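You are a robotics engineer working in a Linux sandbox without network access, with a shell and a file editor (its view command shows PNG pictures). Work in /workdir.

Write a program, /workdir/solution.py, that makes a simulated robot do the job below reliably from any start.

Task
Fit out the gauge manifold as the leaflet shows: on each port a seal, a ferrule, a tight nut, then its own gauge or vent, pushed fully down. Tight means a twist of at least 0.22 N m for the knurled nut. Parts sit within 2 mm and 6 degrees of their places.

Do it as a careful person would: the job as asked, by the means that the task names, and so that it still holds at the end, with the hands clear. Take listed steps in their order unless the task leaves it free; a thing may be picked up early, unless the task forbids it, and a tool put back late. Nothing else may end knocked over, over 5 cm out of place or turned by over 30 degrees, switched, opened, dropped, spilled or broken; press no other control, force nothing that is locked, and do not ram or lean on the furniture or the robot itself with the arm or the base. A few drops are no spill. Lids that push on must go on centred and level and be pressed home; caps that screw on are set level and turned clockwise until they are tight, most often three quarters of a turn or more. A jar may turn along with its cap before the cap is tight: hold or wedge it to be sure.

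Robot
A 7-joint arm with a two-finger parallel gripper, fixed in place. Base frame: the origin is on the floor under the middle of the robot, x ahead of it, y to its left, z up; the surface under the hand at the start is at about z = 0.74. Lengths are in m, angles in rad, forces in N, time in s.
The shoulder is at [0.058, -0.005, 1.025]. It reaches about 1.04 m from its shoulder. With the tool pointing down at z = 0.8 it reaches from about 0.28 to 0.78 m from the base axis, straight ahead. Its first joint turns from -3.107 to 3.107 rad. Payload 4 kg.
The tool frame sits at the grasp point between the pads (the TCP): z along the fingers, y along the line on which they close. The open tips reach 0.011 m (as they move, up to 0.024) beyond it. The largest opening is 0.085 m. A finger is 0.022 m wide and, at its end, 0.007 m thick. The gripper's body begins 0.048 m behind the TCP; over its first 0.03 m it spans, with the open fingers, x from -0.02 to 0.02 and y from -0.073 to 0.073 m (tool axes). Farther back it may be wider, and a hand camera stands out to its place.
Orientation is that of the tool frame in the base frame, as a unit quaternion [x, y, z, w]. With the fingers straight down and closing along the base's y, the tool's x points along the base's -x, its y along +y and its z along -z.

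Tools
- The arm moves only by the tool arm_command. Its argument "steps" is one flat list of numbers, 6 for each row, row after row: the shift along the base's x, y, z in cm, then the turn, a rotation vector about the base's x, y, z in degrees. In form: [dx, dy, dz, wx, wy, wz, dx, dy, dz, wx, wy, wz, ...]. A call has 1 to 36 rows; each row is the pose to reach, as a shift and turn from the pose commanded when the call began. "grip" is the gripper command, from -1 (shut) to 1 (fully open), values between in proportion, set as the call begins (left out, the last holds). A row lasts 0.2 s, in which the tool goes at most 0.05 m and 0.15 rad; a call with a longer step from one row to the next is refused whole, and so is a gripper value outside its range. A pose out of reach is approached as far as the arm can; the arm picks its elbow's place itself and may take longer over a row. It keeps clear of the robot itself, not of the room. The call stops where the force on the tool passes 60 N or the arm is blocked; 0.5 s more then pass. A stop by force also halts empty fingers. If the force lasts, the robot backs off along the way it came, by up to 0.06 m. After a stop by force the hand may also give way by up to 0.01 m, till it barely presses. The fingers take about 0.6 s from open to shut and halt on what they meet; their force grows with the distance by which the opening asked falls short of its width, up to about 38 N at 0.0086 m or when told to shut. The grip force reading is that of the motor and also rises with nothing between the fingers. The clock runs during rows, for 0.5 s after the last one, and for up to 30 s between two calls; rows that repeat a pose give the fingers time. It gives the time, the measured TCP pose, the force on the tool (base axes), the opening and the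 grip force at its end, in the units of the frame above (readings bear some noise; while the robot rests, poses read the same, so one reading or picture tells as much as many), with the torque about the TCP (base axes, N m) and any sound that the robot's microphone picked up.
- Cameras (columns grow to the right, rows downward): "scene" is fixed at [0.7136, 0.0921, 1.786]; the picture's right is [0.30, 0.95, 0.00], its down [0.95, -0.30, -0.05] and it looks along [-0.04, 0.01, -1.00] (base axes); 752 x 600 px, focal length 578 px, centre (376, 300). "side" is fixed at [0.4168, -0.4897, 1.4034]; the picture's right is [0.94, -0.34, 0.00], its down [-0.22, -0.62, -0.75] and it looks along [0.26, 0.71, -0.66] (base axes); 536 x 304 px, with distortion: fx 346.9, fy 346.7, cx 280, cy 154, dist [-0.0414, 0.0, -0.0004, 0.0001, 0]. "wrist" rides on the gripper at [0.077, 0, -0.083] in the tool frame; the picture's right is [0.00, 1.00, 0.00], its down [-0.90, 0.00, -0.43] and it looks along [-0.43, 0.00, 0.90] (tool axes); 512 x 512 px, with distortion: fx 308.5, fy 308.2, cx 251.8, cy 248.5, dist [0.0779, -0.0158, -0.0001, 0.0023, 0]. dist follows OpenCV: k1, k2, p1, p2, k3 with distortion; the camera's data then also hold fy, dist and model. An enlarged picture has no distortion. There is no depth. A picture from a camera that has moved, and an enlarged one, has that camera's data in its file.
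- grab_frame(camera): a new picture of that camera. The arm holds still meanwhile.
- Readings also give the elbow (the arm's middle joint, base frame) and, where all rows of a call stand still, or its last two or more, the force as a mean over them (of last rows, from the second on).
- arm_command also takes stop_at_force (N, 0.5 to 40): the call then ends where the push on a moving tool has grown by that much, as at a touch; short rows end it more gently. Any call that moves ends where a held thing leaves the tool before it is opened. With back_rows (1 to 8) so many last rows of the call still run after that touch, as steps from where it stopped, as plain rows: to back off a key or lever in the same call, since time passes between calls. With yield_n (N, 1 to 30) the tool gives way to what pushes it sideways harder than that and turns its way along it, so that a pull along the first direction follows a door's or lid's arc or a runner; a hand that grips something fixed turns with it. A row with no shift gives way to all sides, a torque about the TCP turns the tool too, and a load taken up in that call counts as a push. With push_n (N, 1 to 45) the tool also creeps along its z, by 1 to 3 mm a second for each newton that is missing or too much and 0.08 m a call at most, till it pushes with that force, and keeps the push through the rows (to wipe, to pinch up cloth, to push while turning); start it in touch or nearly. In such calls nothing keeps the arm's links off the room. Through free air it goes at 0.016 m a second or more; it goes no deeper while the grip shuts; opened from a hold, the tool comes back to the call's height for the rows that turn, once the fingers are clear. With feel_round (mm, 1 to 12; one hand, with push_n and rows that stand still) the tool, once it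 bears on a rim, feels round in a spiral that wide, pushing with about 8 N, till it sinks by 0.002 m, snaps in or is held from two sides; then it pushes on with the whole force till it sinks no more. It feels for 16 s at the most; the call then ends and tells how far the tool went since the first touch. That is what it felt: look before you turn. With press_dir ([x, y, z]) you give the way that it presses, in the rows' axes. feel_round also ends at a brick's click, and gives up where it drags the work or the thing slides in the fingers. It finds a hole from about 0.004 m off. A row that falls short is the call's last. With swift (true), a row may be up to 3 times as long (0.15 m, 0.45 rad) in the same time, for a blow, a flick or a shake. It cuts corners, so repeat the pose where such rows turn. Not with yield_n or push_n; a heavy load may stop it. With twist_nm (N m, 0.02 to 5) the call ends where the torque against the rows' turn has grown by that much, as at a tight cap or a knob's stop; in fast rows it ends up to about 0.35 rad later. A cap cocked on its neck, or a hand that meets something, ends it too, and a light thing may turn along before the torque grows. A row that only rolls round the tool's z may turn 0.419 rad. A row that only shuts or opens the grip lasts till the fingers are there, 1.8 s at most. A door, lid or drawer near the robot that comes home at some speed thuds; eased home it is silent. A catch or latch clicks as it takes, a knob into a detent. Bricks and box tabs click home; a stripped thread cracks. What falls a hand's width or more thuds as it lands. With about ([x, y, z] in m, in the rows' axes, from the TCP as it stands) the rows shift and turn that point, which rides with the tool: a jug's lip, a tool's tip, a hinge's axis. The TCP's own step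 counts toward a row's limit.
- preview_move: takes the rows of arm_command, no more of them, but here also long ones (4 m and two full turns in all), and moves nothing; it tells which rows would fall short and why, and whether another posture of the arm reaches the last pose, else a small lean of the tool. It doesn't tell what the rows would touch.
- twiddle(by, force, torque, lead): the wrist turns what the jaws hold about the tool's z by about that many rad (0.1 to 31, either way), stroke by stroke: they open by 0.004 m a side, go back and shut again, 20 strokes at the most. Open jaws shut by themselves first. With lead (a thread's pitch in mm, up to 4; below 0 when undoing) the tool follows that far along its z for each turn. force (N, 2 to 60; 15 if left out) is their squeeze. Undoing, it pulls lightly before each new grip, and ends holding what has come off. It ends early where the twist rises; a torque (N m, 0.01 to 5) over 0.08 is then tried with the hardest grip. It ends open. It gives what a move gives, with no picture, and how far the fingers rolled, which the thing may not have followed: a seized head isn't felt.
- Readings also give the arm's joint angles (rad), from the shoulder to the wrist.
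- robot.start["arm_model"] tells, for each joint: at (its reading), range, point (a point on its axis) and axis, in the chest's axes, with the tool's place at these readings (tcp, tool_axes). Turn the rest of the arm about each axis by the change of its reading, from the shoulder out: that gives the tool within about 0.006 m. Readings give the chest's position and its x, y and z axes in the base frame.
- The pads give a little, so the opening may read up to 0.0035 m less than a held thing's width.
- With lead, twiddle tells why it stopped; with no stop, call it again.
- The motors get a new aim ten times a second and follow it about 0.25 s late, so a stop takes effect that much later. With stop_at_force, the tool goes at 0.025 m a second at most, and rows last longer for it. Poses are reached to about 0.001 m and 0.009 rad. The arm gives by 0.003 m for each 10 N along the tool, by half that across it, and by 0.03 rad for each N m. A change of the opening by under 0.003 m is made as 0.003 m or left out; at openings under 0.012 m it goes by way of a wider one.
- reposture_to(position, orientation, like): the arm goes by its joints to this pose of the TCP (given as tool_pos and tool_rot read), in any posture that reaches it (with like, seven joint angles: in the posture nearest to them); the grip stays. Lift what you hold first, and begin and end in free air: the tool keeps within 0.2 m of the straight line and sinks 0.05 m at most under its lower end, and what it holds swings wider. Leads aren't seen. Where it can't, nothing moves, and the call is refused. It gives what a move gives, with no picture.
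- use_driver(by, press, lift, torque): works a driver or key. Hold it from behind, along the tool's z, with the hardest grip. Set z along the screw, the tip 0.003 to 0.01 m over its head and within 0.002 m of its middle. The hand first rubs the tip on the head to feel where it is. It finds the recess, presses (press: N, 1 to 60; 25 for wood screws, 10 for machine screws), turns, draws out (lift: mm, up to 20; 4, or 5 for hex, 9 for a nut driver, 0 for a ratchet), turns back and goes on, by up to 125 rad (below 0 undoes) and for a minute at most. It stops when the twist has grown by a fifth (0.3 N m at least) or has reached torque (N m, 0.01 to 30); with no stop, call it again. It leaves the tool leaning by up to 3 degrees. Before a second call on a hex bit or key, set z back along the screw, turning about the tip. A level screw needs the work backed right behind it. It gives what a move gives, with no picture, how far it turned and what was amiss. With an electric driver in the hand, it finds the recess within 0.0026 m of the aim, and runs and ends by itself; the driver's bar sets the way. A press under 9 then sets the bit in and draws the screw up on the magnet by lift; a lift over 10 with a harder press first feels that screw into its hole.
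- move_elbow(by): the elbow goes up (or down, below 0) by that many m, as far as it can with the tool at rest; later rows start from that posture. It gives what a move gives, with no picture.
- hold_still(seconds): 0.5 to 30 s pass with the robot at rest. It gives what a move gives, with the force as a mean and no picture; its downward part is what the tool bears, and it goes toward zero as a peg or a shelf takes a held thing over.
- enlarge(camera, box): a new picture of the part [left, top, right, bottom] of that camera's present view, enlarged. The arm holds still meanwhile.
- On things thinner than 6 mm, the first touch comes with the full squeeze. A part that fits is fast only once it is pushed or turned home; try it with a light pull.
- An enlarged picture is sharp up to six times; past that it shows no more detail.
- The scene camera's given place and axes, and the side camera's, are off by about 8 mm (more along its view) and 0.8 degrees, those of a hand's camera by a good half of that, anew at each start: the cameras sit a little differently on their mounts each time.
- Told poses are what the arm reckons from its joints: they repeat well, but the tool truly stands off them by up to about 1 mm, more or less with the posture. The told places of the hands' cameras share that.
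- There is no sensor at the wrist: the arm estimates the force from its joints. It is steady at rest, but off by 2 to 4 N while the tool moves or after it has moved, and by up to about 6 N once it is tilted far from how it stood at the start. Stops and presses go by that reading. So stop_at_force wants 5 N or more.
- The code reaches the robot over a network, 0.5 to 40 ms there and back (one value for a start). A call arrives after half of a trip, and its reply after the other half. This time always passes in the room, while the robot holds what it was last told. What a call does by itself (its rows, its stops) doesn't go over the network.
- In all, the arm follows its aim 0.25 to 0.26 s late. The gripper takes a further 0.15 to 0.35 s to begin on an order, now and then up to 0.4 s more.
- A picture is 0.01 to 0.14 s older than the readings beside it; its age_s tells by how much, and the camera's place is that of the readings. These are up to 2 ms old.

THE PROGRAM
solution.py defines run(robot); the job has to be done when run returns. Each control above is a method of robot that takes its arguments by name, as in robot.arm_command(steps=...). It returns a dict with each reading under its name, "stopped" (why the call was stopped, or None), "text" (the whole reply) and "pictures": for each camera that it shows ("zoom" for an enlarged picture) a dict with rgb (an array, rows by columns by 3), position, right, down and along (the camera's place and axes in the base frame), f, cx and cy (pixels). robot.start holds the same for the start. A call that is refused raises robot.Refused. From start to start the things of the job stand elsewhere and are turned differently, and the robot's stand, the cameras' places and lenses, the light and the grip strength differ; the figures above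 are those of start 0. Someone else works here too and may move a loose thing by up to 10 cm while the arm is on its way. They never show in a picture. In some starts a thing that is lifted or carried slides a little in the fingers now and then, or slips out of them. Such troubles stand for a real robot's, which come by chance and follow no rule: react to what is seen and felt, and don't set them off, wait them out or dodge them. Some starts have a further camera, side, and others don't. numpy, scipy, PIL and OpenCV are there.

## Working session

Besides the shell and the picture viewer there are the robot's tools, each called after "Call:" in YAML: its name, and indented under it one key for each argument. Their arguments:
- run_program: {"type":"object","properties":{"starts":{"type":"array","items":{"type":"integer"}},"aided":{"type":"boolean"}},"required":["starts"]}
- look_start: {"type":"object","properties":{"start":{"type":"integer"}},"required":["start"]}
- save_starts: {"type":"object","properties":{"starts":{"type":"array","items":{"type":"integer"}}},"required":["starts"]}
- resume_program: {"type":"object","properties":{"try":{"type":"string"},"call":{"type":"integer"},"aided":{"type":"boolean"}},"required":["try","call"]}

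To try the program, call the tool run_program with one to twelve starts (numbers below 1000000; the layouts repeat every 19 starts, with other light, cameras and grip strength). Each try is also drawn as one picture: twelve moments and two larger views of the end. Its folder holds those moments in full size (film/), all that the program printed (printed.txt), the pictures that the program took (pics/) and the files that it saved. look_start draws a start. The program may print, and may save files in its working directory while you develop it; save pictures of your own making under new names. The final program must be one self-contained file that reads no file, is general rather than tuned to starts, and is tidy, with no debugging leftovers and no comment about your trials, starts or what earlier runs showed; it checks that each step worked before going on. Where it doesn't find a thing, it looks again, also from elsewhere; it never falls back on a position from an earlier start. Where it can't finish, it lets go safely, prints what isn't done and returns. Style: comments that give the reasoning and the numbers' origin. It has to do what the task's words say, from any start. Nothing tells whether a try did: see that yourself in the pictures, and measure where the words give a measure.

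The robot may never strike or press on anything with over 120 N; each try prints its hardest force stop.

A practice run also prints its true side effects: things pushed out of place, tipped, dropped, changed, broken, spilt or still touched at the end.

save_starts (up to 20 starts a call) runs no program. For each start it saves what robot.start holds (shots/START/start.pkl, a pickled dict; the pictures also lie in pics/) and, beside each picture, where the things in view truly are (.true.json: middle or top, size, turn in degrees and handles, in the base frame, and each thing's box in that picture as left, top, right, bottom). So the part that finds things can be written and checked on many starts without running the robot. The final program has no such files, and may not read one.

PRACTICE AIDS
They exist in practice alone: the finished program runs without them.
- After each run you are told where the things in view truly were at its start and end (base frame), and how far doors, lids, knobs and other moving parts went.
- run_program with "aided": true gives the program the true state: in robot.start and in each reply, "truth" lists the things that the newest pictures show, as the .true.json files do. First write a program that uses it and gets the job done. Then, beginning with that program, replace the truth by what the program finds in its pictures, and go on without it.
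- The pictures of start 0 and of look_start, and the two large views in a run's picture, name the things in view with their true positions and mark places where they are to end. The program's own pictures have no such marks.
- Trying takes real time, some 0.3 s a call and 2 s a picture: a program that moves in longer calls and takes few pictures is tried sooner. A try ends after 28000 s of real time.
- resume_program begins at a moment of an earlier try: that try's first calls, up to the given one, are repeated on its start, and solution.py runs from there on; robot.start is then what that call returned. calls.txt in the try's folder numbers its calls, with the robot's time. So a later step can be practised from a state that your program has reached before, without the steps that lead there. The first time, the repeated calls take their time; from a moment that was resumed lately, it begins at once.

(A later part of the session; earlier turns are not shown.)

Call:
run_program:
  starts: [1024,1025,1026,1027,1028,1029,1030,1031,1032,1033,1034,1035]

```text
start 1024: the program ran to its end; ended at 1152 s after 558 calls; force stops 0; side effects: none; picture: runs/080_start1024/film.png
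truly, at the start (base frame, m): rubber seal middle [0.617, -0.231, 0.757], turned -76.0 degrees; brass ferrule middle [0.533, 0.052, 0.745], turned -138.0 degrees; thermal gauge middle [0.483, 0.49, 0.794], turned 121.0 degrees; rubber seal middle [0.603, -0.173, 0.757], turned -76.0 degrees; brass ferrule middle [0.678, 0.031, 0.745], turned -115.0 degrees; thermocouple gauge middle [0.667, 0.264, 0.793], turned 170.0 degrees; rubber seal middle [0.559, -0.245, 0.757], turned -76.0 degrees; brass ferrule middle [0.651, 0.107, 0.745], turned -83.0 degrees; cold cathode gauge middle [0.386, 0.378, 0.795], turned 75.0 degrees; rubber seal middle [0.545, -0.187, 0.757], turned -76.0 degrees; brass ferrule middle [0.444, -0.05, 0.745], turned -47.0 degrees; vent fitting middle [0.442, 0.145, 0.786], turned -105.0 degrees; knurled nut middle [0.407, -0.122, 0.749], turned -1.0 degrees; knurled nut middle [0.675, 0.201, 0.749], turned 51.0 degrees; knurled nut middle [0.76, -0.244, 0.749], turned 58.0 degrees; knurled nut middle [0.502, -0.322, 0.749], turned 78.0 degrees
truly, at the end (base frame, m): rubber seal middle [0.585, 0.02, 0.81], turned -80.0 degrees; brass ferrule middle [0.585, -0.06, 0.817], turned -138.0 degrees; thermal gauge middle [0.585, 0.18, 0.85], turned 120.0 degrees; rubber seal middle [0.585, 0.18, 0.81], turned -80.0 degrees; brass ferrule middle [0.585, 0.02, 0.817], turned -142.0 degrees; thermocouple gauge middle [0.585, 0.1, 0.849], turned 165.0 degrees; rubber seal middle [0.585, 0.1, 0.81], turned -87.0 degrees; brass ferrule middle [0.585, 0.18, 0.817], turned -84.0 degrees; cold cathode gauge middle [0.585, 0.02, 0.851], turned 64.0 degrees; rubber seal middle [0.585, -0.06, 0.81], turned -78.0 degrees; brass ferrule middle [0.585, 0.1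, 0.817], turned -45.0 degrees; vent fitting middle [0.585, -0.06, 0.842], turned -104.0 degrees; knurled nut middle [0.585, 0.18, 0.817], turned -16.0 degrees; knurled nut middle [0.585, -0.06, 0.817], turned -21.0 degrees; knurled nut middle [0.585, 0.1, 0.817], turned -58.0 degrees; knurled nut middle [0.585, 0.02, 0.817], turned 52.0 degrees

start 1025: the program ran to its end; ended at 1093 s after 530 calls; force stops 0; side effects: none; picture: runs/080_start1025/film.png
truly, at the start (base frame, m): rubber seal middle [0.701, -0.187, 0.757], turned -102.0 degrees; brass ferrule middle [0.516, 0.282, 0.745], turned 55.0 degrees; thermal gauge middle [0.877, 0.398, 0.794], turned 172.0 degrees; rubber seal middle [0.713, -0.129, 0.757], turned -102.0 degrees; brass ferrule middle [0.473, 0.198, 0.745], turned 87.0 degrees; thermocouple gauge middle [0.717, 0.548, 0.793], turned -31.0 degrees; rubber seal middle [0.642, -0.175, 0.757], turned -102.0 degrees; brass ferrule middle [0.484, 0.392, 0.745], turned 139.0 degrees; cold cathode gauge middle [0.564, 0.197, 0.795], turned -106.0 degrees; rubber seal middle [0.655, -0.117, 0.757], turned -102.0 degrees; brass ferrule middle [0.805, 0.418, 0.745], turned 121.0 degrees; vent fitting middle [0.722, 0.137, 0.786], turned -58.0 degrees; knurled nut middle [0.579, 0.106, 0.749], turned 151.0 degrees; knurled nut middle [0.791, -0.284, 0.749], turned 143.0 degrees; knurled nut middle [0.567, -0.133, 0.749], turned 129.0 degrees; knurled nut middle [0.507, 0.058, 0.749], turned 46.0 degrees
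truly, at the end (base frame, m): brass ferrule middle [0.685, 0.15, 0.817], turned 56.0 degrees; thermal gauge middle [0.685, 0.23, 0.85], turned 131.0 degrees; brass ferrule middle [0.685, 0.07, 0.817], turned 75.0 degrees; thermocouple gauge middle [0.685, 0.15, 0.849], turned -93.0 degrees; brass ferrule middle [0.685, -0.01, 0.817], turned 124.0 degrees; cold cathode gauge middle [0.685, 0.07, 0.851], turned -118.0 degrees; brass ferrule middle [0.685, 0.23, 0.817], turned 89.0 degrees; vent fitting middle [0.685, -0.01, 0.842], turned -68.0 degrees; knurled nut middle [0.685, 0.15, 0.817], turned 131.0 degrees; knurled nut middle [0.685, 0.23, 0.817], turned 130.0 degrees; knurled nut middle [0.685, 0.07, 0.817], turned 94.0 degrees; knurled nut middle [0.685, -0.01, 0.817], turned 20.0 degrees; gauge holder middle [0.695, 0.41, 0.754], turned -90.0 degrees; leaflet middle [0.963, 0.116, 0.873], turned -105.0 degrees

start 1026: the program ran to its end; ended at 1162 s after 584 calls; force stops 0; side effects: none; picture: runs/080_start1026/film.png
truly, at the start (base frame, m): rubber seal middle [0.741, -0.128, 0.757], turned -98.0 degrees; brass ferrule middle [0.728, 0.135, 0.745], turned 113.0 degrees; thermal gauge middle [0.585, 0.206, 0.794], turned 79.0 degrees; rubber seal middle [0.749, -0.069, 0.757], turned -98.0 degrees; brass ferrule middle [0.511, 0.061, 0.745], turned -15.0 degrees; thermocouple gauge middle [0.634, 0.291, 0.793], turned 178.0 degrees; rubber seal middle [0.682, -0.12, 0.757], turned -98.0 degrees; brass ferrule middle [0.571, 0.437, 0.745], turned 134.0 degrees; cold cathode gauge middle [0.795, 0.562, 0.795], turned -150.0 degrees; rubber seal middle [0.69, -0.061, 0.757], turned -98.0 degrees; brass ferrule middle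 [0.554, 0.274, 0.745], turned 85.0 degrees; vent fitting middle [0.812, 0.394, 0.786], turned 4.0 degrees; knurled nut middle [0.581, 0.083, 0.749], turned 25.0 degrees; knurled nut middle [0.777, 0.028, 0.749], turned -146.0 degrees; knurled nut middle [0.786, 0.149, 0.749], turned -101.0 degrees; knurled nut middle [0.575, -0.137, 0.749], turned -13.0 degrees
truly, at the end (base frame, m): rubber seal middle [0.685, 0.2, 0.81], turned -95.0 degrees; brass ferrule middle [0.685, 0.279, 0.817], turned 109.0 degrees; thermal gauge middle [0.685, 0.28, 0.85], turned 79.0 degrees; rubber seal middle [0.685, 0.04, 0.81], turned -120.0 degrees; brass ferrule middle [0.685, 0.12, 0.817], turned -15.0 degrees; thermocouple gauge middle [0.685, 0.2, 0.849], turned 178.0 degrees; rubber seal middle [0.685, 0.12, 0.81], turned -83.0 degrees; brass ferrule middle [0.685, 0.04, 0.817], turned 126.0 degrees; cold cathode gauge middle [0.685, 0.12, 0.851], turned -121.0 degrees; rubber seal middle [0.685, 0.28, 0.81], turned -28.0 degrees; brass ferrule middle [0.685, 0.2, 0.817], turned 114.0 degrees; vent fitting middle [0.685, 0.04, 0.842], turned 13.0 degrees; knurled nut middle [0.685, 0.04, 0.817], turned -4.0 degrees; knurled nut middle [0.685, 0.28, 0.817], turned -96.0 degrees; knurled nut middle [0.685, 0.2, 0.817], turned -118.0 degrees; knurled nut middle [0.685, 0.12, 0.817], turned -37.0 degrees

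start 1027: the program ran to its end; ended at 1033 s after 488 calls; force stops 0; side effects: none; picture: runs/080_start1027/film.png
truly, at the start (base frame, m): rubber seal middle [0.644, -0.123, 0.757], turned -124.0 degrees; brass ferrule middle [0.633, 0.076, 0.745], turned -145.0 degrees; thermal gauge middle [0.671, 0.284, 0.794], turned 43.0 degrees; rubber seal middle [0.678, -0.073, 0.757], turned -124.0 degrees; brass ferrule middle [0.687, 0.142, 0.745], turned -100.0 degrees; thermocouple gauge middle [0.766, 0.567, 0.793], turned 91.0 degrees; rubber seal middle [0.595, -0.089, 0.757], turned -124.0 degrees; brass ferrule middle [0.452, 0.607, 0.745], turned 88.0 degrees; cold cathode gauge middle [0.625, 0.462, 0.795], turned -105.0 degrees; rubber seal middle [0.629, -0.039, 0.757], turned -124.0 degrees; brass ferrule middle [0.418, 0.119, 0.745], turned -125.0 degrees; vent fitting middle [0.402, 0.415, 0.786], turned 146.0 degrees; knurled nut middle [0.474, 0.449, 0.749], turned -63.0 degrees; knurled nut middle [0.496, 0.269, 0.749], turned -69.0 degrees; knurled nut middle [0.459, -0.074, 0.749], turned -170.0 degrees; knurled nut middle [0.423, 0.013, 0.749], turned 77.0 degrees
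truly, at the end (base frame, m): rubber seal middle [0.585, 0.38, 0.81], turned -71.0 degrees; brass ferrule middle [0.585, 0.22, 0.817], turned -145.0 degrees; thermal gauge middle [0.585, 0.38, 0.85], turned 44.0 degrees; rubber seal middle [0.585, 0.3, 0.81], turned -82.0 degrees; brass ferrule middle [0.585, 0.14, 0.817], turned -105.0 degrees; thermocouple gauge middle [0.585, 0.3, 0.849], turned 60.0 degrees; rubber seal middle [0.585, 0.22, 0.81], turned -80.0 degrees; brass ferrule middle [0.585, 0.3, 0.817], turned 85.0 degrees; cold cathode gauge middle [0.585, 0.22, 0.851], turned -105.0 degrees; rubber seal middle [0.585, 0.14, 0.81], turned -93.0 degrees; brass ferrule middle [0.586, 0.38, 0.817], turned -125.0 degrees; vent fitting middle [0.585, 0.14, 0.842], turned 135.0 degrees; knurled nut middle [0.585, 0.22, 0.817], turned -118.0 degrees; knurled nut middle [0.585, 0.14, 0.817], turned -108.0 degrees; knurled nut middle [0.585, 0.38, 0.817], turned -139.0 degrees; knurled nut middle [0.585, 0.3, 0.817], turned 59.0 degrees

start 1028: the program ran to its end; ended at 1112 s after 525 calls; force stops 0; side effects: none; picture: runs/080_start1028/film.png
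truly, at the start (base frame, m): rubber seal middle [0.702, -0.128, 0.757], turned -98.0 degrees; brass ferrule middle [0.422, 0.264, 0.745], turned 147.0 degrees; thermal gauge middle [0.691, 0.646, 0.794], turned 3.0 degrees; rubber seal middle [0.711, -0.069, 0.757], turned -98.0 degrees; brass ferrule middle [0.572, -0.065, 0.745], turned 161.0 degrees; thermocouple gauge middle [0.518, 0.265, 0.793], turned 33.0 degrees; rubber seal middle [0.643, -0.12, 0.757], turned -98.0 degrees; brass ferrule middle [0.468, 0.203, 0.745], turned 25.0 degrees; cold cathode gauge middle [0.809, 0.632, 0.795], turned 105.0 degrees; rubber seal middle [0.651, -0.06, 0.757], turned -98.0 degrees; brass ferrule middle [0.553, 0.412, 0.745], turned 172.0 degrees; vent fitting middle [0.542, 0.216, 0.754], turned 111.0 degrees; knurled nut middle [0.58, 0.026, 0.749], turned 101.0 degrees; knurled nut middle [0.726, 0.014, 0.749], turned 23.0 degrees; knurled nut middle [0.495, 0.12, 0.749], turned 173.0 degrees; knurled nut middle [0.542, -0.195, 0.749], turned 93.0 degrees
truly, at the end (base frame, m): brass ferrule middle [0.635, 0.25, 0.817], turned 147.0 degrees; thermal gauge middle [0.635, 0.33, 0.85], turned 38.0 degrees; brass ferrule middle [0.635, 0.33, 0.817], turned 159.0 degrees; thermocouple gauge middle [0.635, 0.25, 0.849], turned 52.0 degrees; brass ferrule middle [0.635, 0.17, 0.817], turned 26.0 degrees; cold cathode gauge middle [0.635, 0.17, 0.851], turned 156.0 degrees; brass ferrule middle [0.635, 0.09, 0.817], turned 164.0 degrees; vent fitting middle [0.635, 0.09, 0.842], turned 73.0 degrees; knurled nut middle [0.635, 0.09, 0.817], turned 74.0 degrees; knurled nut middle [0.635, 0.17, 0.817], turned 12.0 degrees; knurled nut middle [0.635, 0.25, 0.817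], turned 166.0 degrees; knurled nut middle [0.635, 0.33, 0.817], turned 86.0 degrees; seal board middle [0.677, -0.094, 0.747], turned -98.0 degrees; leaflet middle [0.881, 0.272, 0.873], turned -89.0 degrees

start 1029: the program ran to its end; ended at 1021 s after 490 calls; force stops 0; side effects: none; picture: runs/080_start1029/film.png
truly, at the start (base frame, m): rubber seal middle [0.357, -0.568, 0.757], turned -114.0 degrees; brass ferrule middle [0.44, -0.596, 0.745], turned -49.0 degrees; thermal gauge middle [0.844, -0.1, 0.794], turned 40.0 degrees; rubber seal middle [0.381, -0.514, 0.757], turned -114.0 degrees; brass ferrule middle [0.663, -0.26, 0.745], turned -14.0 degrees; thermocouple gauge middle [0.506, -0.257, 0.793], turned -128.0 degrees; rubber seal middle [0.302, -0.544, 0.757], turned -114.0 degrees; brass ferrule middle [0.503, -0.17, 0.745], turned 84.0 degrees; cold cathode gauge middle [0.614, -0.118, 0.795], turned -138.0 degrees; rubber seal middle [0.326, -0.489, 0.757], turned -114.0 degrees; brass ferrule middle [0.677, 0.014, 0.745], turned 135.0 degrees; vent fitting middle [0.6, -0.395, 0.786], turned -26.0 degrees; knurled nut middle [0.475, -0.321, 0.749], turned 120.0 degrees; knurled nut middle [0.403, -0.253, 0.749], turned -31.0 degrees; knurled nut middle [0.344, -0.369, 0.749], turned 110.0 degrees; knurled nut middle [0.256, -0.398, 0.749], turned -4.0 degrees
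truly, at the end (base frame, m): rubber seal middle [0.498, -0.4, 0.81], turned -117.0 degrees; brass ferrule middle [0.555, -0.343, 0.817], turned -30.0 degrees; thermal gauge middle [0.612, -0.286, 0.85], turned 20.0 degrees; rubber seal middle [0.612, -0.287, 0.81], turned -28.0 degrees; thermocouple gauge middle [0.555, -0.343, 0.849], turned -141.0 degrees; rubber seal middle [0.555, -0.343, 0.81], turned -117.0 degrees; brass ferrule middle [0.442, -0.456, 0.817], turned 83.0 degrees; cold cathode gauge middle [0.499, -0.4, 0.851], turned -137.0 degrees; rubber seal middle [0.442, -0.456, 0.81], turned -118.0 degrees; brass ferrule middle [0.499, -0.4, 0.817], turned 136.0 degrees; vent fitting middle [0.442, -0.456, 0.842], turned -30.0 degrees; knurled nut middle [0.499, -0.399, 0.817], turned 96.0 degrees; knurled nut middle [0.612, -0.286, 0.817], turned -55.0 degrees; knurled nut middle [0.442, -0.456, 0.817], turned 89.0 degrees; knurled nut middle [0.555, -0.343, 0.817], turned -22.0 degrees; gauge holder middle [0.746, -0.166, 0.754], turned -135.0 degrees

start 1030: the program ran to its end; ended at 1093 s after 532 calls; force stops 0; side effects: none; picture: runs/080_start1030/film.png
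truly, at the start (base frame, m): rubber seal middle [0.579, -0.179, 0.757], turned -79.0 degrees; brass ferrule middle [0.411, 0.183, 0.745], turned 1.0 degrees; thermal gauge middle [0.39, 0.252, 0.794], turned -89.0 degrees; rubber seal middle [0.568, -0.12, 0.757], turned -79.0 degrees; brass ferrule middle [0.688, 0.05, 0.745], turned -10.0 degrees; thermocouple gauge middle [0.471, 0.528, 0.793], turned 74.0 degrees; rubber seal middle [0.52, -0.19, 0.757], turned -79.0 degrees; brass ferrule middle [0.354, 0.002, 0.745], turned -81.0 degrees; cold cathode gauge middle [0.56, 0.429, 0.795], turned 167.0 degrees; rubber seal middle [0.509, -0.131, 0.757], turned -79.0 degrees; brass ferrule middle [0.436, 0.056, 0.745], turned -11.0 degrees; vent fitting middle [0.491, 0.051, 0.786], turned -114.0 degrees; knurled nut middle [0.424, -0.111, 0.749], turned -78.0 degrees; knurled nut middle [0.682, -0.07, 0.749], turned -85.0 degrees; knurled nut middle [0.489, 0.174, 0.749], turned 139.0 degrees; knurled nut middle [0.479, -0.036, 0.749], turned -76.0 degrees
truly, at the end (base frame, m): rubber seal middle [0.585, 0.07, 0.81], turned -80.0 degrees; brass ferrule middle [0.585, 0.07, 0.817], turned 0.0 degrees; thermal gauge middle [0.585, 0.23, 0.85], turned -109.0 degrees; brass ferrule middle [0.585, -0.01, 0.817], turned -20.0 degrees; thermocouple gauge middle [0.585, 0.15, 0.849], turned 83.0 degrees; brass ferrule middle [0.585, 0.15, 0.817], turned -80.0 degrees; cold cathode gauge middle [0.585, 0.07, 0.851], turned 166.0 degrees; brass ferrule middle [0.585, 0.23, 0.817], turned 18.0 degrees; vent fitting middle [0.585, -0.01, 0.842], turned -114.0 degrees; knurled nut middle [0.585, 0.23, 0.817], turned -115.0 degrees; knurled nut middle [0.585, 0.07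, 0.817], turned -77.0 degrees; knurled nut middle [0.585, -0.01, 0.817], turned 112.0 degrees; knurled nut middle [0.585, 0.15, 0.817], turned -116.0 degrees; leaflet middle [0.844, 0.127, 0.873], turned -89.0 degrees; gauge holder middle [0.535, 0.346, 0.754], turned -89.0 degrees; seal board middle [0.544, -0.155, 0.747], turned -79.0 degrees

start 1031: the program ran to its end; ended at 1136 s after 530 calls; force stops 0; side effects: none; picture: runs/080_start1031/film.png
truly, at the start (base frame, m): rubber seal middle [0.684, -0.02, 0.757], turned -67.0 degrees; brass ferrule middle [0.518, 0.404, 0.745], turned -134.0 degrees; thermal gauge middle [0.5, 0.313, 0.794], turned -74.0 degrees; rubber seal middle [0.661, 0.035, 0.757], turned -67.0 degrees; brass ferrule middle [0.674, 0.223, 0.745], turned -33.0 degrees; thermocouple gauge middle [0.731, 0.253, 0.793], turned -19.0 degrees; rubber seal middle [0.629, -0.044, 0.757], turned -67.0 degrees; brass ferrule middle [0.61, 0.686, 0.745], turned 123.0 degrees; cold cathode gauge middle [0.484, 0.513, 0.795], turned -116.0 degrees; rubber seal middle [0.605, 0.011, 0.757], turned -67.0 degrees; brass ferrule middle [0.755, 0.587, 0.745], turned -171.0 degrees; vent fitting middle [0.421, 0.324, 0.786], turned 111.0 degrees; knurled nut middle [0.686, 0.116, 0.749], turned -146.0 degrees; knurled nut middle [0.517, -0.073, 0.749], turned 29.0 degrees; knurled nut middle [0.477, 0.194, 0.749], turned -145.0 degrees; knurled nut middle [0.692, -0.133, 0.749], turned 149.0 degrees
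truly, at the end (base frame, m): rubber seal middle [0.635, 0.22, 0.81], turned -71.0 degrees; brass ferrule middle [0.635, 0.14, 0.817], turned -146.0 degrees; thermal gauge middle [0.635, 0.38, 0.85], turned -74.0 degrees; rubber seal middle [0.635, 0.38, 0.81], turned -6.0 degrees; brass ferrule middle [0.635, 0.3, 0.817], turned -23.0 degrees; thermocouple gauge middle [0.635, 0.3, 0.849], turned -29.0 degrees; rubber seal middle [0.635, 0.3, 0.81], turned -50.0 degrees; brass ferrule middle [0.635, 0.22, 0.817], turned 143.0 degrees; cold cathode gauge middle [0.635, 0.22, 0.851], turned -146.0 degrees; rubber seal middle [0.635, 0.14, 0.81], turned -59.0 degrees; brass ferrule middle [0.635, 0.38, 0.817], turned 158.0 degrees; vent fitting middle [0.635, 0.14, 0.842], turned 111.0 degrees; knurled nut middle [0.635, 0.38, 0.817], turned -148.0 degrees; knurled nut middle [0.635, 0.22, 0.817], turned -3.0 degrees; knurled nut middle [0.635, 0.14, 0.817], turned -159.0 degrees; knurled nut middle [0.635, 0.3, 0.817], turned 108.0 degrees

start 1032: the program ran to its end; ended at 1132 s after 531 calls; force stops 0; side effects: none; picture: runs/080_start1032/film.png
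truly, at the start (base frame, m): rubber seal middle [0.689, -0.144, 0.757], turned -88.0 degrees; brass ferrule middle [0.441, 0.326, 0.745], turned -93.0 degrees; thermal gauge middle [0.497, 0.139, 0.794], turned -160.0 degrees; rubber seal middle [0.687, -0.084, 0.757], turned -88.0 degrees; brass ferrule middle [0.529, 0.355, 0.745], turned 4.0 degrees; thermocouple gauge middle [0.457, 0.38, 0.793], turned 127.0 degrees; rubber seal middle [0.629, -0.146, 0.757], turned -88.0 degrees; brass ferrule middle [0.583, 0.217, 0.745], turned 151.0 degrees; cold cathode gauge middle [0.832, 0.526, 0.795], turned 167.0 degrees; rubber seal middle [0.627, -0.086, 0.757], turned -88.0 degrees; brass ferrule middle [0.724, 0.374, 0.745], turned 67.0 degrees; vent fitting middle [0.479, 0.223, 0.786], turned -152.0 degrees; knurled nut middle [0.725, 0.162, 0.749], turned -108.0 degrees; knurled nut middle [0.526, -0.117, 0.749], turned 66.0 degrees; knurled nut middle [0.581, 0.033, 0.749], turned -144.0 degrees; knurled nut middle [0.673, -0.013, 0.749], turned 13.0 degrees
truly, at the end (base frame, m): rubber seal middle [0.635, 0.33, 0.81], turned -69.0 degrees; brass ferrule middle [0.635, 0.329, 0.817], turned -143.0 degrees; thermal gauge middle [0.635, 0.33, 0.85], turned -159.0 degrees; rubber seal middle [0.635, 0.17, 0.81], turned -93.0 degrees; brass ferrule middle [0.635, 0.09, 0.817], turned 3.0 degrees; thermocouple gauge middle [0.635, 0.25, 0.849], turned 106.0 degrees; rubber seal middle [0.635, 0.25, 0.81], turned -80.0 degrees; brass ferrule middle [0.635, 0.17, 0.817], turned 151.0 degrees; cold cathode gauge middle [0.635, 0.17, 0.851], turned -103.0 degrees; rubber seal middle [0.635, 0.09, 0.81], turned -41.0 degrees; brass ferrule middle [0.635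, 0.25, 0.817], turned 67.0 degrees; vent fitting middle [0.635, 0.09, 0.842], turned -147.0 degrees; knurled nut middle [0.635, 0.09, 0.817], turned -140.0 degrees; knurled nut middle [0.635, 0.25, 0.817], turned 30.0 degrees; knurled nut middle [0.635, 0.17, 0.817], turned -164.0 degrees; knurled nut middle [0.635, 0.33, 0.817], turned 43.0 degrees

start 1033: the program ran to its end; ended at 1084 s after 516 calls; force stops 0; side effects: none; picture: runs/080_start1033/film.png
truly, at the start (base frame, m): rubber seal middle [0.65, -0.107, 0.757], turned -114.0 degrees; brass ferrule middle [0.715, 0.207, 0.745], turned 180.0 degrees; thermal gauge middle [0.686, 0.384, 0.794], turned 75.0 degrees; rubber seal middle [0.675, -0.052, 0.757], turned -114.0 degrees; brass ferrule middle [0.518, 0.18, 0.745], turned 27.0 degrees; thermocouple gauge middle [0.787, 0.623, 0.793], turned -18.0 degrees; rubber seal middle [0.595, -0.082, 0.757], turned -114.0 degrees; brass ferrule middle [0.512, 0.375, 0.745], turned 62.0 degrees; cold cathode gauge middle [0.533, 0.541, 0.795], turned -112.0 degrees; rubber seal middle [0.62, -0.028, 0.757], turned -114.0 degrees; brass ferrule middle [0.449, 0.408, 0.745], turned 38.0 degrees; vent fitting middle [0.603, 0.693, 0.786], turned -112.0 degrees; knurled nut middle [0.463, 0.29, 0.749], turned 151.0 degrees; knurled nut middle [0.506, -0.116, 0.749], turned 151.0 degrees; knurled nut middle [0.56, 0.24, 0.749], turned 19.0 degrees; knurled nut middle [0.474, 0.094, 0.749], turned -164.0 degrees
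truly, at the end (base frame, m): brass ferrule middle [0.635, 0.3, 0.817], turned -177.0 degrees; thermal gauge middle [0.635, 0.38, 0.85], turned 76.0 degrees; brass ferrule middle [0.635, 0.22, 0.817], turned 26.0 degrees; thermocouple gauge middle [0.635, 0.3, 0.849], turned -55.0 degrees; brass ferrule middle [0.635, 0.14, 0.817], turned 50.0 degrees; cold cathode gauge middle [0.635, 0.22, 0.851], turned -119.0 degrees; brass ferrule middle [0.635, 0.38, 0.817], turned 28.0 degrees; vent fitting middle [0.635, 0.14, 0.842], turned -83.0 degrees; knurled nut middle [0.635, 0.14, 0.817], turned 110.0 degrees; knurled nut middle [0.635, 0.3, 0.817], turned 148.0 degrees; knurled nut middle [0.635, 0.22, 0.817], turned -30.0 degrees; knurled nut middle [0.635, 0.38, 0.817], turned 159.0 degrees; leaflet middle [0.887, 0.175, 0.873], turned -101.0 degrees; gauge holder middle [0.614, 0.526, 0.754], turned -80.0 degrees

start 1034: the program ran to its end; ended at 1033 s after 500 calls; force stops 0; side effects: none; picture: runs/080_start1034/film.png
truly, at the start (base frame, m): rubber seal middle [0.303, -0.507, 0.757], turned -164.0 degrees; brass ferrule middle [0.618, -0.319, 0.745], turned 78.0 degrees; thermal gauge middle [0.44, -0.12, 0.794], turned -170.0 degrees; rubber seal middle [0.361, -0.491, 0.757], turned -164.0 degrees; brass ferrule middle [0.603, 0.015, 0.745], turned 28.0 degrees; thermocouple gauge middle [0.726, -0.164, 0.793], turned -10.0 degrees; rubber seal middle [0.287, -0.45, 0.757], turned -164.0 degrees; brass ferrule middle [0.695, -0.282, 0.745], turned -15.0 degrees; cold cathode gauge middle [0.701, 0.109, 0.795], turned 66.0 degrees; rubber seal middle [0.345, -0.433, 0.757], turned -164.0 degrees; brass ferrule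 middle [0.863, 0.033, 0.745], turned 115.0 degrees; vent fitting middle [0.645, 0.05, 0.786], turned -56.0 degrees; knurled nut middle [0.515, -0.049, 0.749], turned -58.0 degrees; knurled nut middle [0.516, -0.438, 0.749], turned 34.0 degrees; knurled nut middle [0.248, -0.284, 0.749], turned 166.0 degrees; knurled nut middle [0.512, -0.237, 0.749], turned -92.0 degrees
truly, at the end (base frame, m): rubber seal middle [0.647, -0.18, 0.81], turned -116.0 degrees; brass ferrule middle [0.477, -0.35, 0.817], turned 78.0 degrees; thermal gauge middle [0.647, -0.18, 0.85], turned -169.0 degrees; rubber seal middle [0.534, -0.293, 0.81], turned -146.0 degrees; brass ferrule middle [0.534, -0.294, 0.817], turned -2.0 degrees; thermocouple gauge middle [0.591, -0.237, 0.849], turned -23.0 degrees; rubber seal middle [0.59, -0.237, 0.81], turned -116.0 degrees; brass ferrule middle [0.591, -0.237, 0.817], turned -15.0 degrees; cold cathode gauge middle [0.534, -0.293, 0.851], turned 67.0 degrees; rubber seal middle [0.478, -0.35, 0.81], turned -152.0 degrees; brass ferrule middle [0.647, -0.181, 0.817], turned 75.0 degrees; vent fitting middle [0.478, -0.35, 0.842], turned -67.0 degrees; knurled nut middle [0.59, -0.237, 0.817], turned -78.0 degrees; knurled nut middle [0.534, -0.293, 0.817], turned 20.0 degrees; knurled nut middle [0.647, -0.18, 0.817], turned 145.0 degrees; knurled nut middle [0.477, -0.35, 0.817], turned -114.0 degrees

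start 1035: the program ran to its end; ended at 1068 s after 500 calls; force stops 0; side effects: none; picture: runs/080_start1035/film.png
truly, at the start (base frame, m): rubber seal middle [0.732, -0.23, 0.757], turned -77.0 degrees; brass ferrule middle [0.6, 0.011, 0.745], turned -89.0 degrees; thermal gauge middle [0.693, 0.35, 0.794], turned -173.0 degrees; rubber seal middle [0.719, -0.171, 0.757], turned -77.0 degrees; brass ferrule middle [0.754, 0.297, 0.745], turned 123.0 degrees; thermocouple gauge middle [0.493, 0.288, 0.793], turned -170.0 degrees; rubber seal middle [0.674, -0.243, 0.757], turned -77.0 degrees; brass ferrule middle [0.768, 0.156, 0.745], turned -41.0 degrees; cold cathode gauge middle [0.869, 0.441, 0.795], turned -90.0 degrees; rubber seal middle [0.66, -0.185, 0.757], turned -77.0 degrees; brass ferrule middle [0.631, 0.287, 0.745], turned -85.0 degrees; vent fitting middle [0.599, 0.372, 0.786], turned 10.0 degrees; knurled nut middle [0.546, 0.016, 0.749], turned 11.0 degrees; knurled nut middle [0.507, -0.142, 0.749], turned 40.0 degrees; knurled nut middle [0.562, -0.058, 0.749], turned 20.0 degrees; knurled nut middle [0.755, -0.064, 0.749], turned -35.0 degrees
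truly, at the end (base frame, m): rubber seal middle [0.685, 0.15, 0.81], turned -78.0 degrees; brass ferrule middle [0.685, 0.07, 0.817], turned -88.0 degrees; thermal gauge middle [0.685, 0.23, 0.85], turned -163.0 degrees; rubber seal middle [0.685, 0.07, 0.81], turned -79.0 degrees; brass ferrule middle [0.685, 0.23, 0.817], turned 75.0 degrees; thermocouple gauge middle [0.685, 0.15, 0.849], turned 171.0 degrees; rubber seal middle [0.685, 0.23, 0.81], turned -86.0 degrees; brass ferrule middle [0.685, -0.01, 0.817], turned -50.0 degrees; cold cathode gauge middle [0.685, 0.07, 0.851], turned -69.0 degrees; rubber seal middle [0.685, -0.01, 0.81], turned -79.0 degrees; brass ferrule middle [0.685, 0.15, 0.817], turned -85.0 degrees; vent fitting middle [0.685, -0.01, 0.842], turned 9.0 degrees; knurled nut middle [0.685, -0.01, 0.817], turned -6.0 degrees; knurled nut middle [0.685, 0.23, 0.817], turned 26.0 degrees; knurled nut middle [0.685, 0.15, 0.817], turned 51.0 degrees; knurled nut middle [0.685, 0.07, 0.817], turned -61.0 degrees
```

```bash
cd /workdir && wc -c runs/080_start*/printed.txt | tail -13; ls runs/080_start1029 runs/080_start1029/pics | head -20; ls runs/080_start1029/pics | wc -l
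```

```text
0 runs/080_start1024/printed.txt
0 runs/080_start1025/printed.txt
0 runs/080_start1026/printed.txt
0 runs/080_start1027/printed.txt
0 runs/080_start1028/printed.txt
0 runs/080_start1029/printed.txt
0 runs/080_start1030/printed.txt
0 runs/080_start1031/printed.txt
0 runs/080_start1032/printed.txt
0 runs/080_start1033/printed.txt
0 runs/080_start1034/printed.txt
0 runs/080_start1035/printed.txt
0 total
runs/080_start1029:
calls.txt
film
film.png
pics
printed.txt
solution.py

runs/080_start1029/pics:
000_scene.json
000_scene.png
000_side.json
000_side.png
000_wrist.json
000_wrist.png
003_zoom.json
003_zoom.png
005_zoom.json
005_zoom.png
006_zoom.json
226
```

View /workdir/runs/080_start1029/film.png

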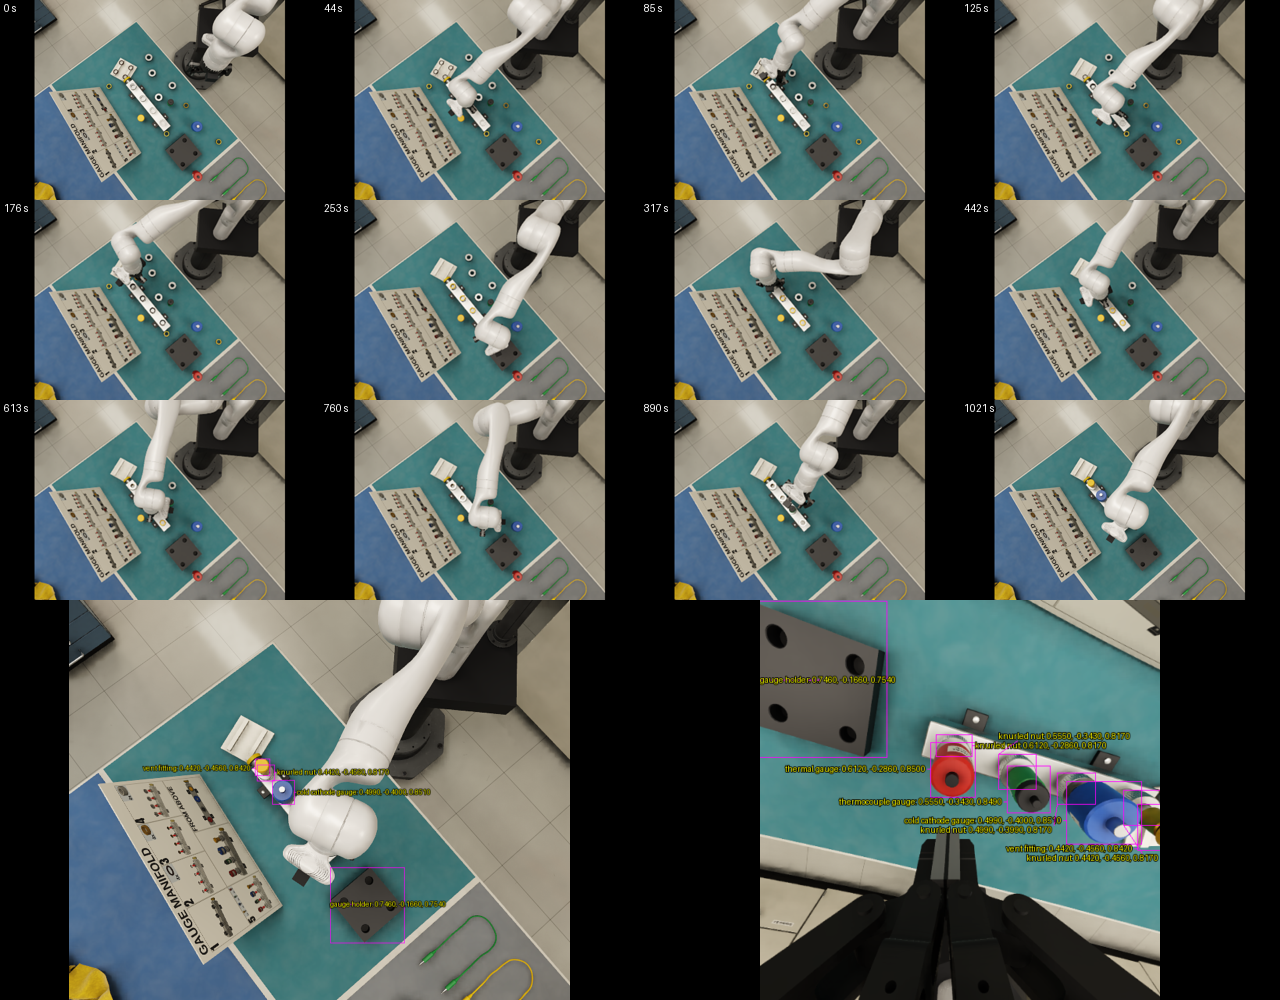

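```bash
cd /workdir && cat dev/calls.py dev/drops.py; head -c 600 runs/080_start1026/calls.txt; cat runs/080_start1026/pics/100_zoom.json 2>/dev/null | head -c 600; ls runs/080_start1026/pics | sed -n 20,30p
```

```text
import sys; sys.path.insert(0,'dev')
from drops import *
R=light(sys.argv[1])
for i in range(int(sys.argv[2]),int(sys.argv[3])+1):
    n,kw,o=R[i]
    if n=='enlarge': print(i,n); continue
    st=np.array(kw.get('steps',[0]*6)).reshape(-1,6)
    print(i,n,len(st),st[-1].round(1),{k:v for k,v in kw.items() if k not in('steps','like','orientation')},'t',o.get('time_s'),o.get('tool_pos'),'w',o.get('width'),'F',o.get('ft_force'),'q',np.round(o.get('joint angles',0),2),(o.get('stopped') or o.get('refused') or '')[:60])
    if len(sys.argv)>4: print(st.round(2)); print(o['text'][-500:])
import sys; sys.path.insert(0,'dev')
import pickle,glob,os,numpy as np,re
np.set_printoptions(precision=3,suppress=True,linewidth=200)
def light(d):
    out=[]; f=open(f'/workdir/runs/{d}/rec.pkl','rb')
    while True:
        try: out.append(pickle.load(f))
        except EOFError: return out
if __name__=='__main__':
  for run in [r[5:] for a in sys.argv[1:] for r in sorted(glob.glob(f'runs/{a}*')) if os.path.exists(r+'/rec.pkl')]:
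    R=light(run)
    for i,(n,kw,o) in enumerate(R):
        if o.get('stopped') and 'left the tool' in o['stopped']:
            g=max(j for j in range(i) if R[j][0]=='arm_command' and 'grip' in R[j][1] and len(R[j][1]['steps'])==6)
            p0=np.array(R[g][2]['tool_pos'])
            name=[m for m in re.findall(r'\[(\d+)\] measure (\w+)',open(f'runs/{run}/log.txt').read()) if int(m[0])<=i][-1][1]
            def T(j): return [t for t in R[j][2].get('truth') or [] if name in t['name'] and 'board' not in t['name'] and not (name=='thermal' and 'couple' in t['name'])]
            before=[np.array(t['centre']) for j in range(max(0,g-40),g) for t in T(j) if np.linalg.norm(np.array(t['centre'])-p0)>0.06]
            print(run,i,name,'t %.1f'%(o['time_s']-R[g][2]['time_s']),'calls',i-g,'from',p0,'to',np.array(o['tool_pos']),'w',R[g][2]['width'],R[g][2]['gripper_force'],'->',o['width'],o['stopped'][:17])
            seen=None
            for j in range(i,min(i+9,len(R))):
                now=[(t['centre'],t.get('tilt')) for t in T(j) if all(np.linalg.norm(b-t['centre'])>0.003 for b in before)]
                if now and now!=seen: print('      ',j,now); seen=now
1 7.9 s reposture_to
2 7.9 s enlarge
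3 10.0 s arm_command
4 10.0 s enlarge
5 10.1 s enlarge
6 11.8 s arm_command
7 11.8 s enlarge
8 11.8 s enlarge
9 15.3 s arm_command
10 15.3 s enlarge
11 15.3 s enlarge
12 21.7 s arm_command
13 21.7 s enlarge
14 21.7 s enlarge
15 24.4 s arm_command
16 24.4 s enlarge
17 24.4 s enlarge
18 28.0 s arm_command
19 28.0 s enlarge
20 28.0 s enlarge
21 36.9 s arm_command
22 42.5 s arm_command
23 44.6 s arm_command
24 46.1 s arm_command
25 48.9 s arm_command
26 48.9 s enlarge
27 49.0 s enlarge
28 51.2 s arm_command
29 51.2 s enlarge
30 53.5 s arm_command
31 53.5 s enla013_zoom.png
016_zoom.json
016_zoom.png
017_zoom.json
017_zoom.png
019_zoom.json
019_zoom.png
020_zoom.json
020_zoom.png
023_zoom.json
023_zoom.png
```

```bash
cd /workdir && sed -n 1,232p solution.py
```

```text
"""Fits out the gauge manifold: a seal, a ferrule, a tight nut and a gauge on each of four ports.

The steps follow the leaflet: all seals, all ferrules, all nuts, then the gauges. The hand camera
is first calibrated on the ports, which are bolted down. From then on each wide picture updates a
list of the loose things, and each grasp is chosen against that list for reach and clearance. A
part is measured on the table, again in the fingers, and last in its place.

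Lengths are in m and angles in rad; the tables of shapes are in mm.
"""
import itertools
from contextlib import suppress
from copy import copy
from dataclasses import dataclass, replace
from functools import cached_property

import cv2
import numpy as np
from scipy.optimize import least_squares
from scipy.spatial.transform import Rotation

MM = 0.001
DEG = np.pi / 180
EAST, NORTH, UP = np.eye(3)


class Trouble(Exception):
    """A step did not work; the caller looks again and tries anew."""


class NoRoom(Trouble):
    """No grasp fits; something has to be set aside first."""


class Lost(Trouble):
    """A part is nowhere to be seen."""


# ---------------------------------------------------------------------------------- geometry

def unit(v):
    return v / np.linalg.norm(v, axis=-1, keepdims=True)


def wrap(angle):
    return (angle + np.pi) % (2 * np.pi) - np.pi


def heading(v):
    return np.arctan2(v[..., 1], v[..., 0])


def gap(a, b):
    """Distance as seen from above."""
    return np.linalg.norm((a - b)[..., :2], axis=-1)


def turn(rotvec):
    return Rotation.from_rotvec(rotvec).as_matrix()


def lattice(*axes):
    """All combinations of the given values, one to a row."""
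    return np.stack(np.meshgrid(*axes, indexing="ij"), -1).reshape(-1, len(axes)).astype(float)


def circle(radius, z=0.0, n=48):
    a = np.arange(n) * 2 * np.pi / n
    return np.stack([radius * np.cos(a), radius * np.sin(a), np.full(n, z)], 1)


@dataclass(eq=False)
class Pose:
    """A frame: its origin, and its axes as the columns of R."""
    p: np.ndarray
    R: np.ndarray

    @staticmethod
    def level(p, yaw=0.0):
        return Pose(np.array(p, float), turn(UP * yaw))

    @property
    def axis(self):
        return self.R[:, 2]

    @property
    def yaw(self):
        return heading(self.R[:, 0])

    def __call__(self, local):
        return np.asarray(local) @ self.R.T + self.p

    def __mul__(self, inner):
        return Pose(self(inner.p), self.R @ inner.R)

    def local(self, points):
        return (np.asarray(points) - self.p) @ self.R

    def inverse(self):
        return Pose(self.local(np.zeros(3)), self.R.T)

    def shifted(self, by):
        return Pose(self.p + by, self.R)

    def turned(self, rotvec, pivot):
        R = turn(rotvec)
        return Pose(R @ (self.p - pivot) + pivot, R @ self.R)


# ------------------------------------------------------------------------------------ shapes
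# All sizes were measured in enlarged pictures of the calibrated hand camera.

MAT, WHITE, DARK, YELLOW, RED, BLUE, GREEN, OTHER, STEEL, BRASS = range(10)
SHINE = {STEEL: WHITE, BRASS: YELLOW}   # bare metal has a colour only where it mirrors the ceiling


class Shape:
    """A turned part. Its outline runs up the outside and, for a ring, down the inside, as
    (radius, height over the foot) and, for a gauge, the finish of the stretch that follows."""

    def __init__(self, name, outline, creases, grip_at=0.0):
        self.name = name
        self.outline = np.array([row[:2] for row in outline]) * MM
        self.finishes = [row[-1] for row in outline]
        self.creases = np.array(creases) * MM   # the circles that show as edges
        self.radius, self.height = self.outline.max(0)
        self.grip_at = grip_at * MM             # the height at which the pads bear
        # The section on a 0.25 mm raster, shrunk so that no surface hides itself.
        section = np.zeros((480, 128), np.uint8)
        cv2.fillPoly(section, [np.round(self.outline / (0.25 * MM) + [0, 8]).astype(np.int32)], 1)
        self.section = cv2.erode(section, np.ones((3, 3), np.uint8))

    def hides(self, points, eye):
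        """Which points, given in the part's frame, it hides from an eye in that frame."""
        walk = points[:, None] + unit(eye - points)[:, None] * np.geomspace(MM, 0.11, 40)[:, None]
        r = np.clip(np.hypot(walk[..., 0], walk[..., 1]) / (0.25 * MM) + 0.5, 0, 127).astype(int)
        z = np.clip(walk[..., 2] / (0.25 * MM) + 8.5, 0, 479).astype(int)
        return self.section[z, r].any(1)

    def stretches(self):
        return zip(self.outline, self.outline[1:], self.finishes)

    def edges(self, eye):
        """Points on the visible creases and long flanks, and the way the edge runs at each."""
        points = [circle(r, z, 72) for r, z in self.creases]
        ways = [np.cross(UP, ring) for ring in points]
        for (r0, z0), (r1, z1), _ in self.stretches():
            if r0 == r1 and z1 - z0 > 10 * MM and np.hypot(*eye[:2]) > 1.3 * r0:
                spread = np.arccos(r0 / np.hypot(*eye[:2]))
                for a in heading(eye) + np.array([-spread, spread]):
                    points.append(lattice([r0 * np.cos(a)], [r0 * np.sin(a)], np.arange(z0, z1, MM)))
                    ways.append(np.tile(UP, (len(points[-1]), 1)))
        points, ways = np.vstack(points), unit(np.vstack(ways))
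        seen = ~self.hides(points, eye)
        return points[seen], ways[seen]


class Torus(Shape):
    """A ring of round cord: its edges are its outline, which depends on the eye."""

    def edges(self, eye):
        cord = self.height / 2
        core = circle(self.radius - cord, cord, 72)
        ways = unit(np.cross(UP, core))
        out = cord * unit(np.cross(ways, eye - core))
        return np.vstack([core + out, core - out]), np.vstack([ways, ways])


SEAL = Torus("seal", [(10, 2), (10.6, 0), (13.4, 0), (14, 2), (13.4, 4), (10.6, 4)], creases=[], grip_at=2)
FERRULE = Shape("ferrule", [(14, 0), (14, 9), (13, 10), (10.7, 10), (9.8, 9), (9.8, 0)],
                creases=[(14, 9), (13, 10), (10.7, 10), (9.8, 9)], grip_at=7)
NUT = Shape("nut", [(20.5, 0), (20.5, 17), (19.7, 18), (11.3, 18), (10, 17), (10, 14), (17, 14), (17, 0)],
            creases=[(20.5, 17), (19.7, 18), (11.3, 18), (10, 17)], grip_at=9)
UPENDED_NUT = Shape("upended nut", [(20.5, 0), (20.5, 17), (19.7, 18), (18, 18), (17, 17), (17, 4), (10, 4), (10, 0)],
                    creases=[(20.5, 17), (19.7, 18), (18, 18), (17, 17), (10, 4)])
PORT = Shape("port", [(15, 0), (15, 9), (16.8, 11), (16.8, 19.3), (16.2, 20), (15, 20), (14.2, 19.3),
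                      (14.2, 12.8), (10.6, 12.8), (9.9, 12), (9.9, 0)],
             creases=[(16.8, 19.3), (16.2, 20), (15, 20), (14.2, 19.3), (10.6, 12.8)])

STEM = [(0, 0, OTHER), (9.5, 0, STEEL), (9.5, 42, OTHER)]
VENT = Shape("vent fitting",
             STEM + [(13, 42, BRASS), (13, 70, BRASS), (4.5, 70, OTHER), (4.5, 76, YELLOW),
                     (17.2, 76, YELLOW), (17.2, 90, YELLOW), (15, 92, YELLOW), (0, 92, YELLOW)],
             creases=[(9.5, 0), (13, 42), (13, 70), (17.2, 76), (17, 90), (15, 92)], grip_at=83)
COLD_CATHODE = Shape("cold cathode gauge",
                     STEM + [(17, 42, STEEL), (17, 50, BLUE), (25, 50, BLUE), (25, 94, BLUE),
                             (23, 96, BLUE), (7, 96, STEEL), (7, 110, STEEL), (0, 110, STEEL)],
                     creases=[(9.5, 0), (25, 50), (25, 94), (23, 96), (7, 110)], grip_at=78)
THERMOCOUPLE = Shape("thermocouple gauge",
                     STEM + [(15.8, 42, GREEN), (15.8, 84, GREEN), (14.8, 84, DARK), (14.8, 93, DARK),
                             (14, 94, DARK), (3.8, 94, DARK), (3.8, 105, DARK), (0, 105, DARK)],
                     creases=[(9.5, 0), (15.8, 42), (15.8, 84), (14.8, 93), (14, 94), (3.8, 105)], grip_at=70)
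THERMAL = Shape("thermal gauge",
                STEM + [(13, 42, STEEL), (13, 50, RED), (20, 50, RED), (20, 97, RED), (17, 100, RED),
                        (6, 100, DARK), (6, 108, DARK), (0, 108, DARK)],
                creases=[(9.5, 0), (20, 50), (20, 97), (17, 100), (6, 108)], grip_at=80)

RINGS = (SEAL, FERRULE, NUT)
# In the leaflet's order from the yellow end cap: VENT, HIGH VAC, FORELINE, ROUGH.
GAUGES = (VENT, COLD_CATHODE, THERMOCOUPLE, THERMAL)
PAINT = {VENT: YELLOW, COLD_CATHODE: BLUE, THERMOCOUPLE: GREEN, THERMAL: RED}

# The manifold's frame lies on the table under the middle of its bar, x away from the end cap.
PORT_FEET = np.array([[x, 0, 56] for x in (-120, -40, 40, 120)]) * MM
BAR_TOP = 52 * MM
MAT_END, MAT_FRONT = 0.44, 0.26   # the mat, which lies under it, reaches this far along x and y
END_CAP = np.array([-176, 0, 50]) * MM
RIDGE_Y, RIDGE_TOP = 30 * MM, 15 * MM   # the seals lie on two ridges that run along their board's x
LEAFLET_SLOPE = np.array([0, np.sin(30 * DEG), np.cos(30 * DEG)])   # from its lower edge, x, up


@dataclass(eq=False)
class Thing:
    """A loose part; the origin of its pose is the middle of its foot."""
    shape: Shape
    pose: Pose
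    score: float = 0.0    # the best that it has matched in this place
    askew: bool = False   # a ring that may not lie flat, or the right way up, as its pose says
    steep: bool = False   # such a ring on its side; then its faces look along the y of its pose

    @property
    def middle(self):
        return self.pose(UP * self.shape.height / 2)

    @property
    def upright(self):
        return self.pose.axis[2] > 0.7


# ------------------------------------------------------------------------------------ vision

MAT_RGB = np.array([68, 130, 142])   # the teal mat in plain light; it serves as the grey card
CLEAR = 1.0                          # edge scores: 1.3 to 6 on a part, up to 0.6 beside it
```

```bash
cd /workdir && sed -n 232,632p solution.py | grep -n '#\|"""' | cut -c1-150
```

```text
1:CLEAR = 1.0                          # edge scores: 1.3 to 6 on a part, up to 0.6 beside it
2:SURE = 0.8                           # colour scores: a standing gauge matches a lying one by up to 0.75
6:    """A picture and its camera. `mount` corrects the camera's told place: a shift and a turn in
7:    its own axes. `gain` carries a colour balance over to a picture that shows little mat."""
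35:        """Marks what lies behind the convex body with these corners as unseen."""
44:        """At a flatter angle than this, places come out several mm off and standing looks like lying."""
58:        """The colour class of each pixel, by hue (degrees), saturation and brightness."""
67:        """How far the picture has this colour at each point, from 0 to 1."""
74:        """The parts lie on the mat. Beyond it stand other things, which may look like them."""
78:        """Middles, on the plane at z, of patches of this colour of at least that area (m^2)."""
90:        """Squared slopes (xx, xy, yy) summed over the colours, so that any contrast is an edge."""
97:    """Moves `points` of a body at `pose` to where `score` is highest; gives that pose and score.
100:    way. The best of that grid is then polished with ever smaller steps."""
132:    """Fits a pattern, a list of (points, colour, weight); the score is a mean over the views."""
144:    """Fits edges, given as points and directions. An edge scores by the root of the slope across
145:    it less that along it: strong contrasts don't dominate, and texture counts for nothing."""
164:    """Fits a part's edges; which of them show is settled anew once it is nearly found."""
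172:    """Two directions across the line of sight to a point, and the one along it."""
183:    """Points round a rectangle; the arguments are in mm."""
192:# Each pattern has its colour just inside the body's rim, and lacks it just outside.
213:    """Tries the bar at every heading from each yellow patch that could be its end cap."""
222:    """The rack or the seals' board, within 0.2 m of `near`."""
228:    """The board is square; only the edges of its ridges tell which way round it lies."""
236:    """Where the rack or the board is now. It is sought anew only if its old place is in view and bare."""
251:    """An image in which this kind of ring is brighter than its hole and than its surroundings,
252:    and the difference that counts as full."""
255:        return np.maximum((r + g) / 2 - b, -10), 40   # else black on teal would pass for brass
262:    """Level rings within `reach` of `around`, as (score, foot), the best first. The score is the
263:    share of 16 spokes along which the ring stands out, so a partly hidden one still counts."""
291:    """The colour pattern of a gauge: its faces, and a rim round them that lacks its colours. Small
292:    faces weigh by the root of their size, as it is they that tell standing from lying."""
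321:    """The pose of a gauge whose head is over `middle`: on its stem, or with its head that way."""
324:    # The vent's knob is too short to lie on, so it rests on knob and stem, head 6 degrees up.
336:    """Tries the gauge standing and lying at each patch of its colour; gives (pose, score). Of a
337:    gauge that is partly hidden, one can't tell whether it stands or lies."""
343:            for colour in ([GREEN, DARK] if shape is THERMOCOUPLE else [PAINT[shape]])   # its top is black
354:    """Whether a nut there shows its open side."""
360:    """The rectangle round each whole patch of such a ring's colour: its middle, and half of each side."""
364:    elif shape is NUT:   # darker grey is shadow
366:    else:   # the seal's brown, about (60, 41, 34), shows only in enlargements
377:    """The pose of such a part on the port, at or near `home`, or None. The rims of a port pass for
378:    a part's edges, so its colour has to show first; a nut is known by hiding the brass."""
379:    if shape in GAUGES:   # one that has caught on the seal stands 14 mm high
386:    if shape is SEAL:   # black against the steel rim: all round the ledge and not in the bore, if it lies flat
397:# ------------------------------------------------------------------------------------- bench
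400:    """An obstacle as seen from above: a rectangle with rounded corners, solid from `top` down.
401:    `centre` and `half` (mm) are in the frame `pose`; `top` (mm) is over its origin."""
```

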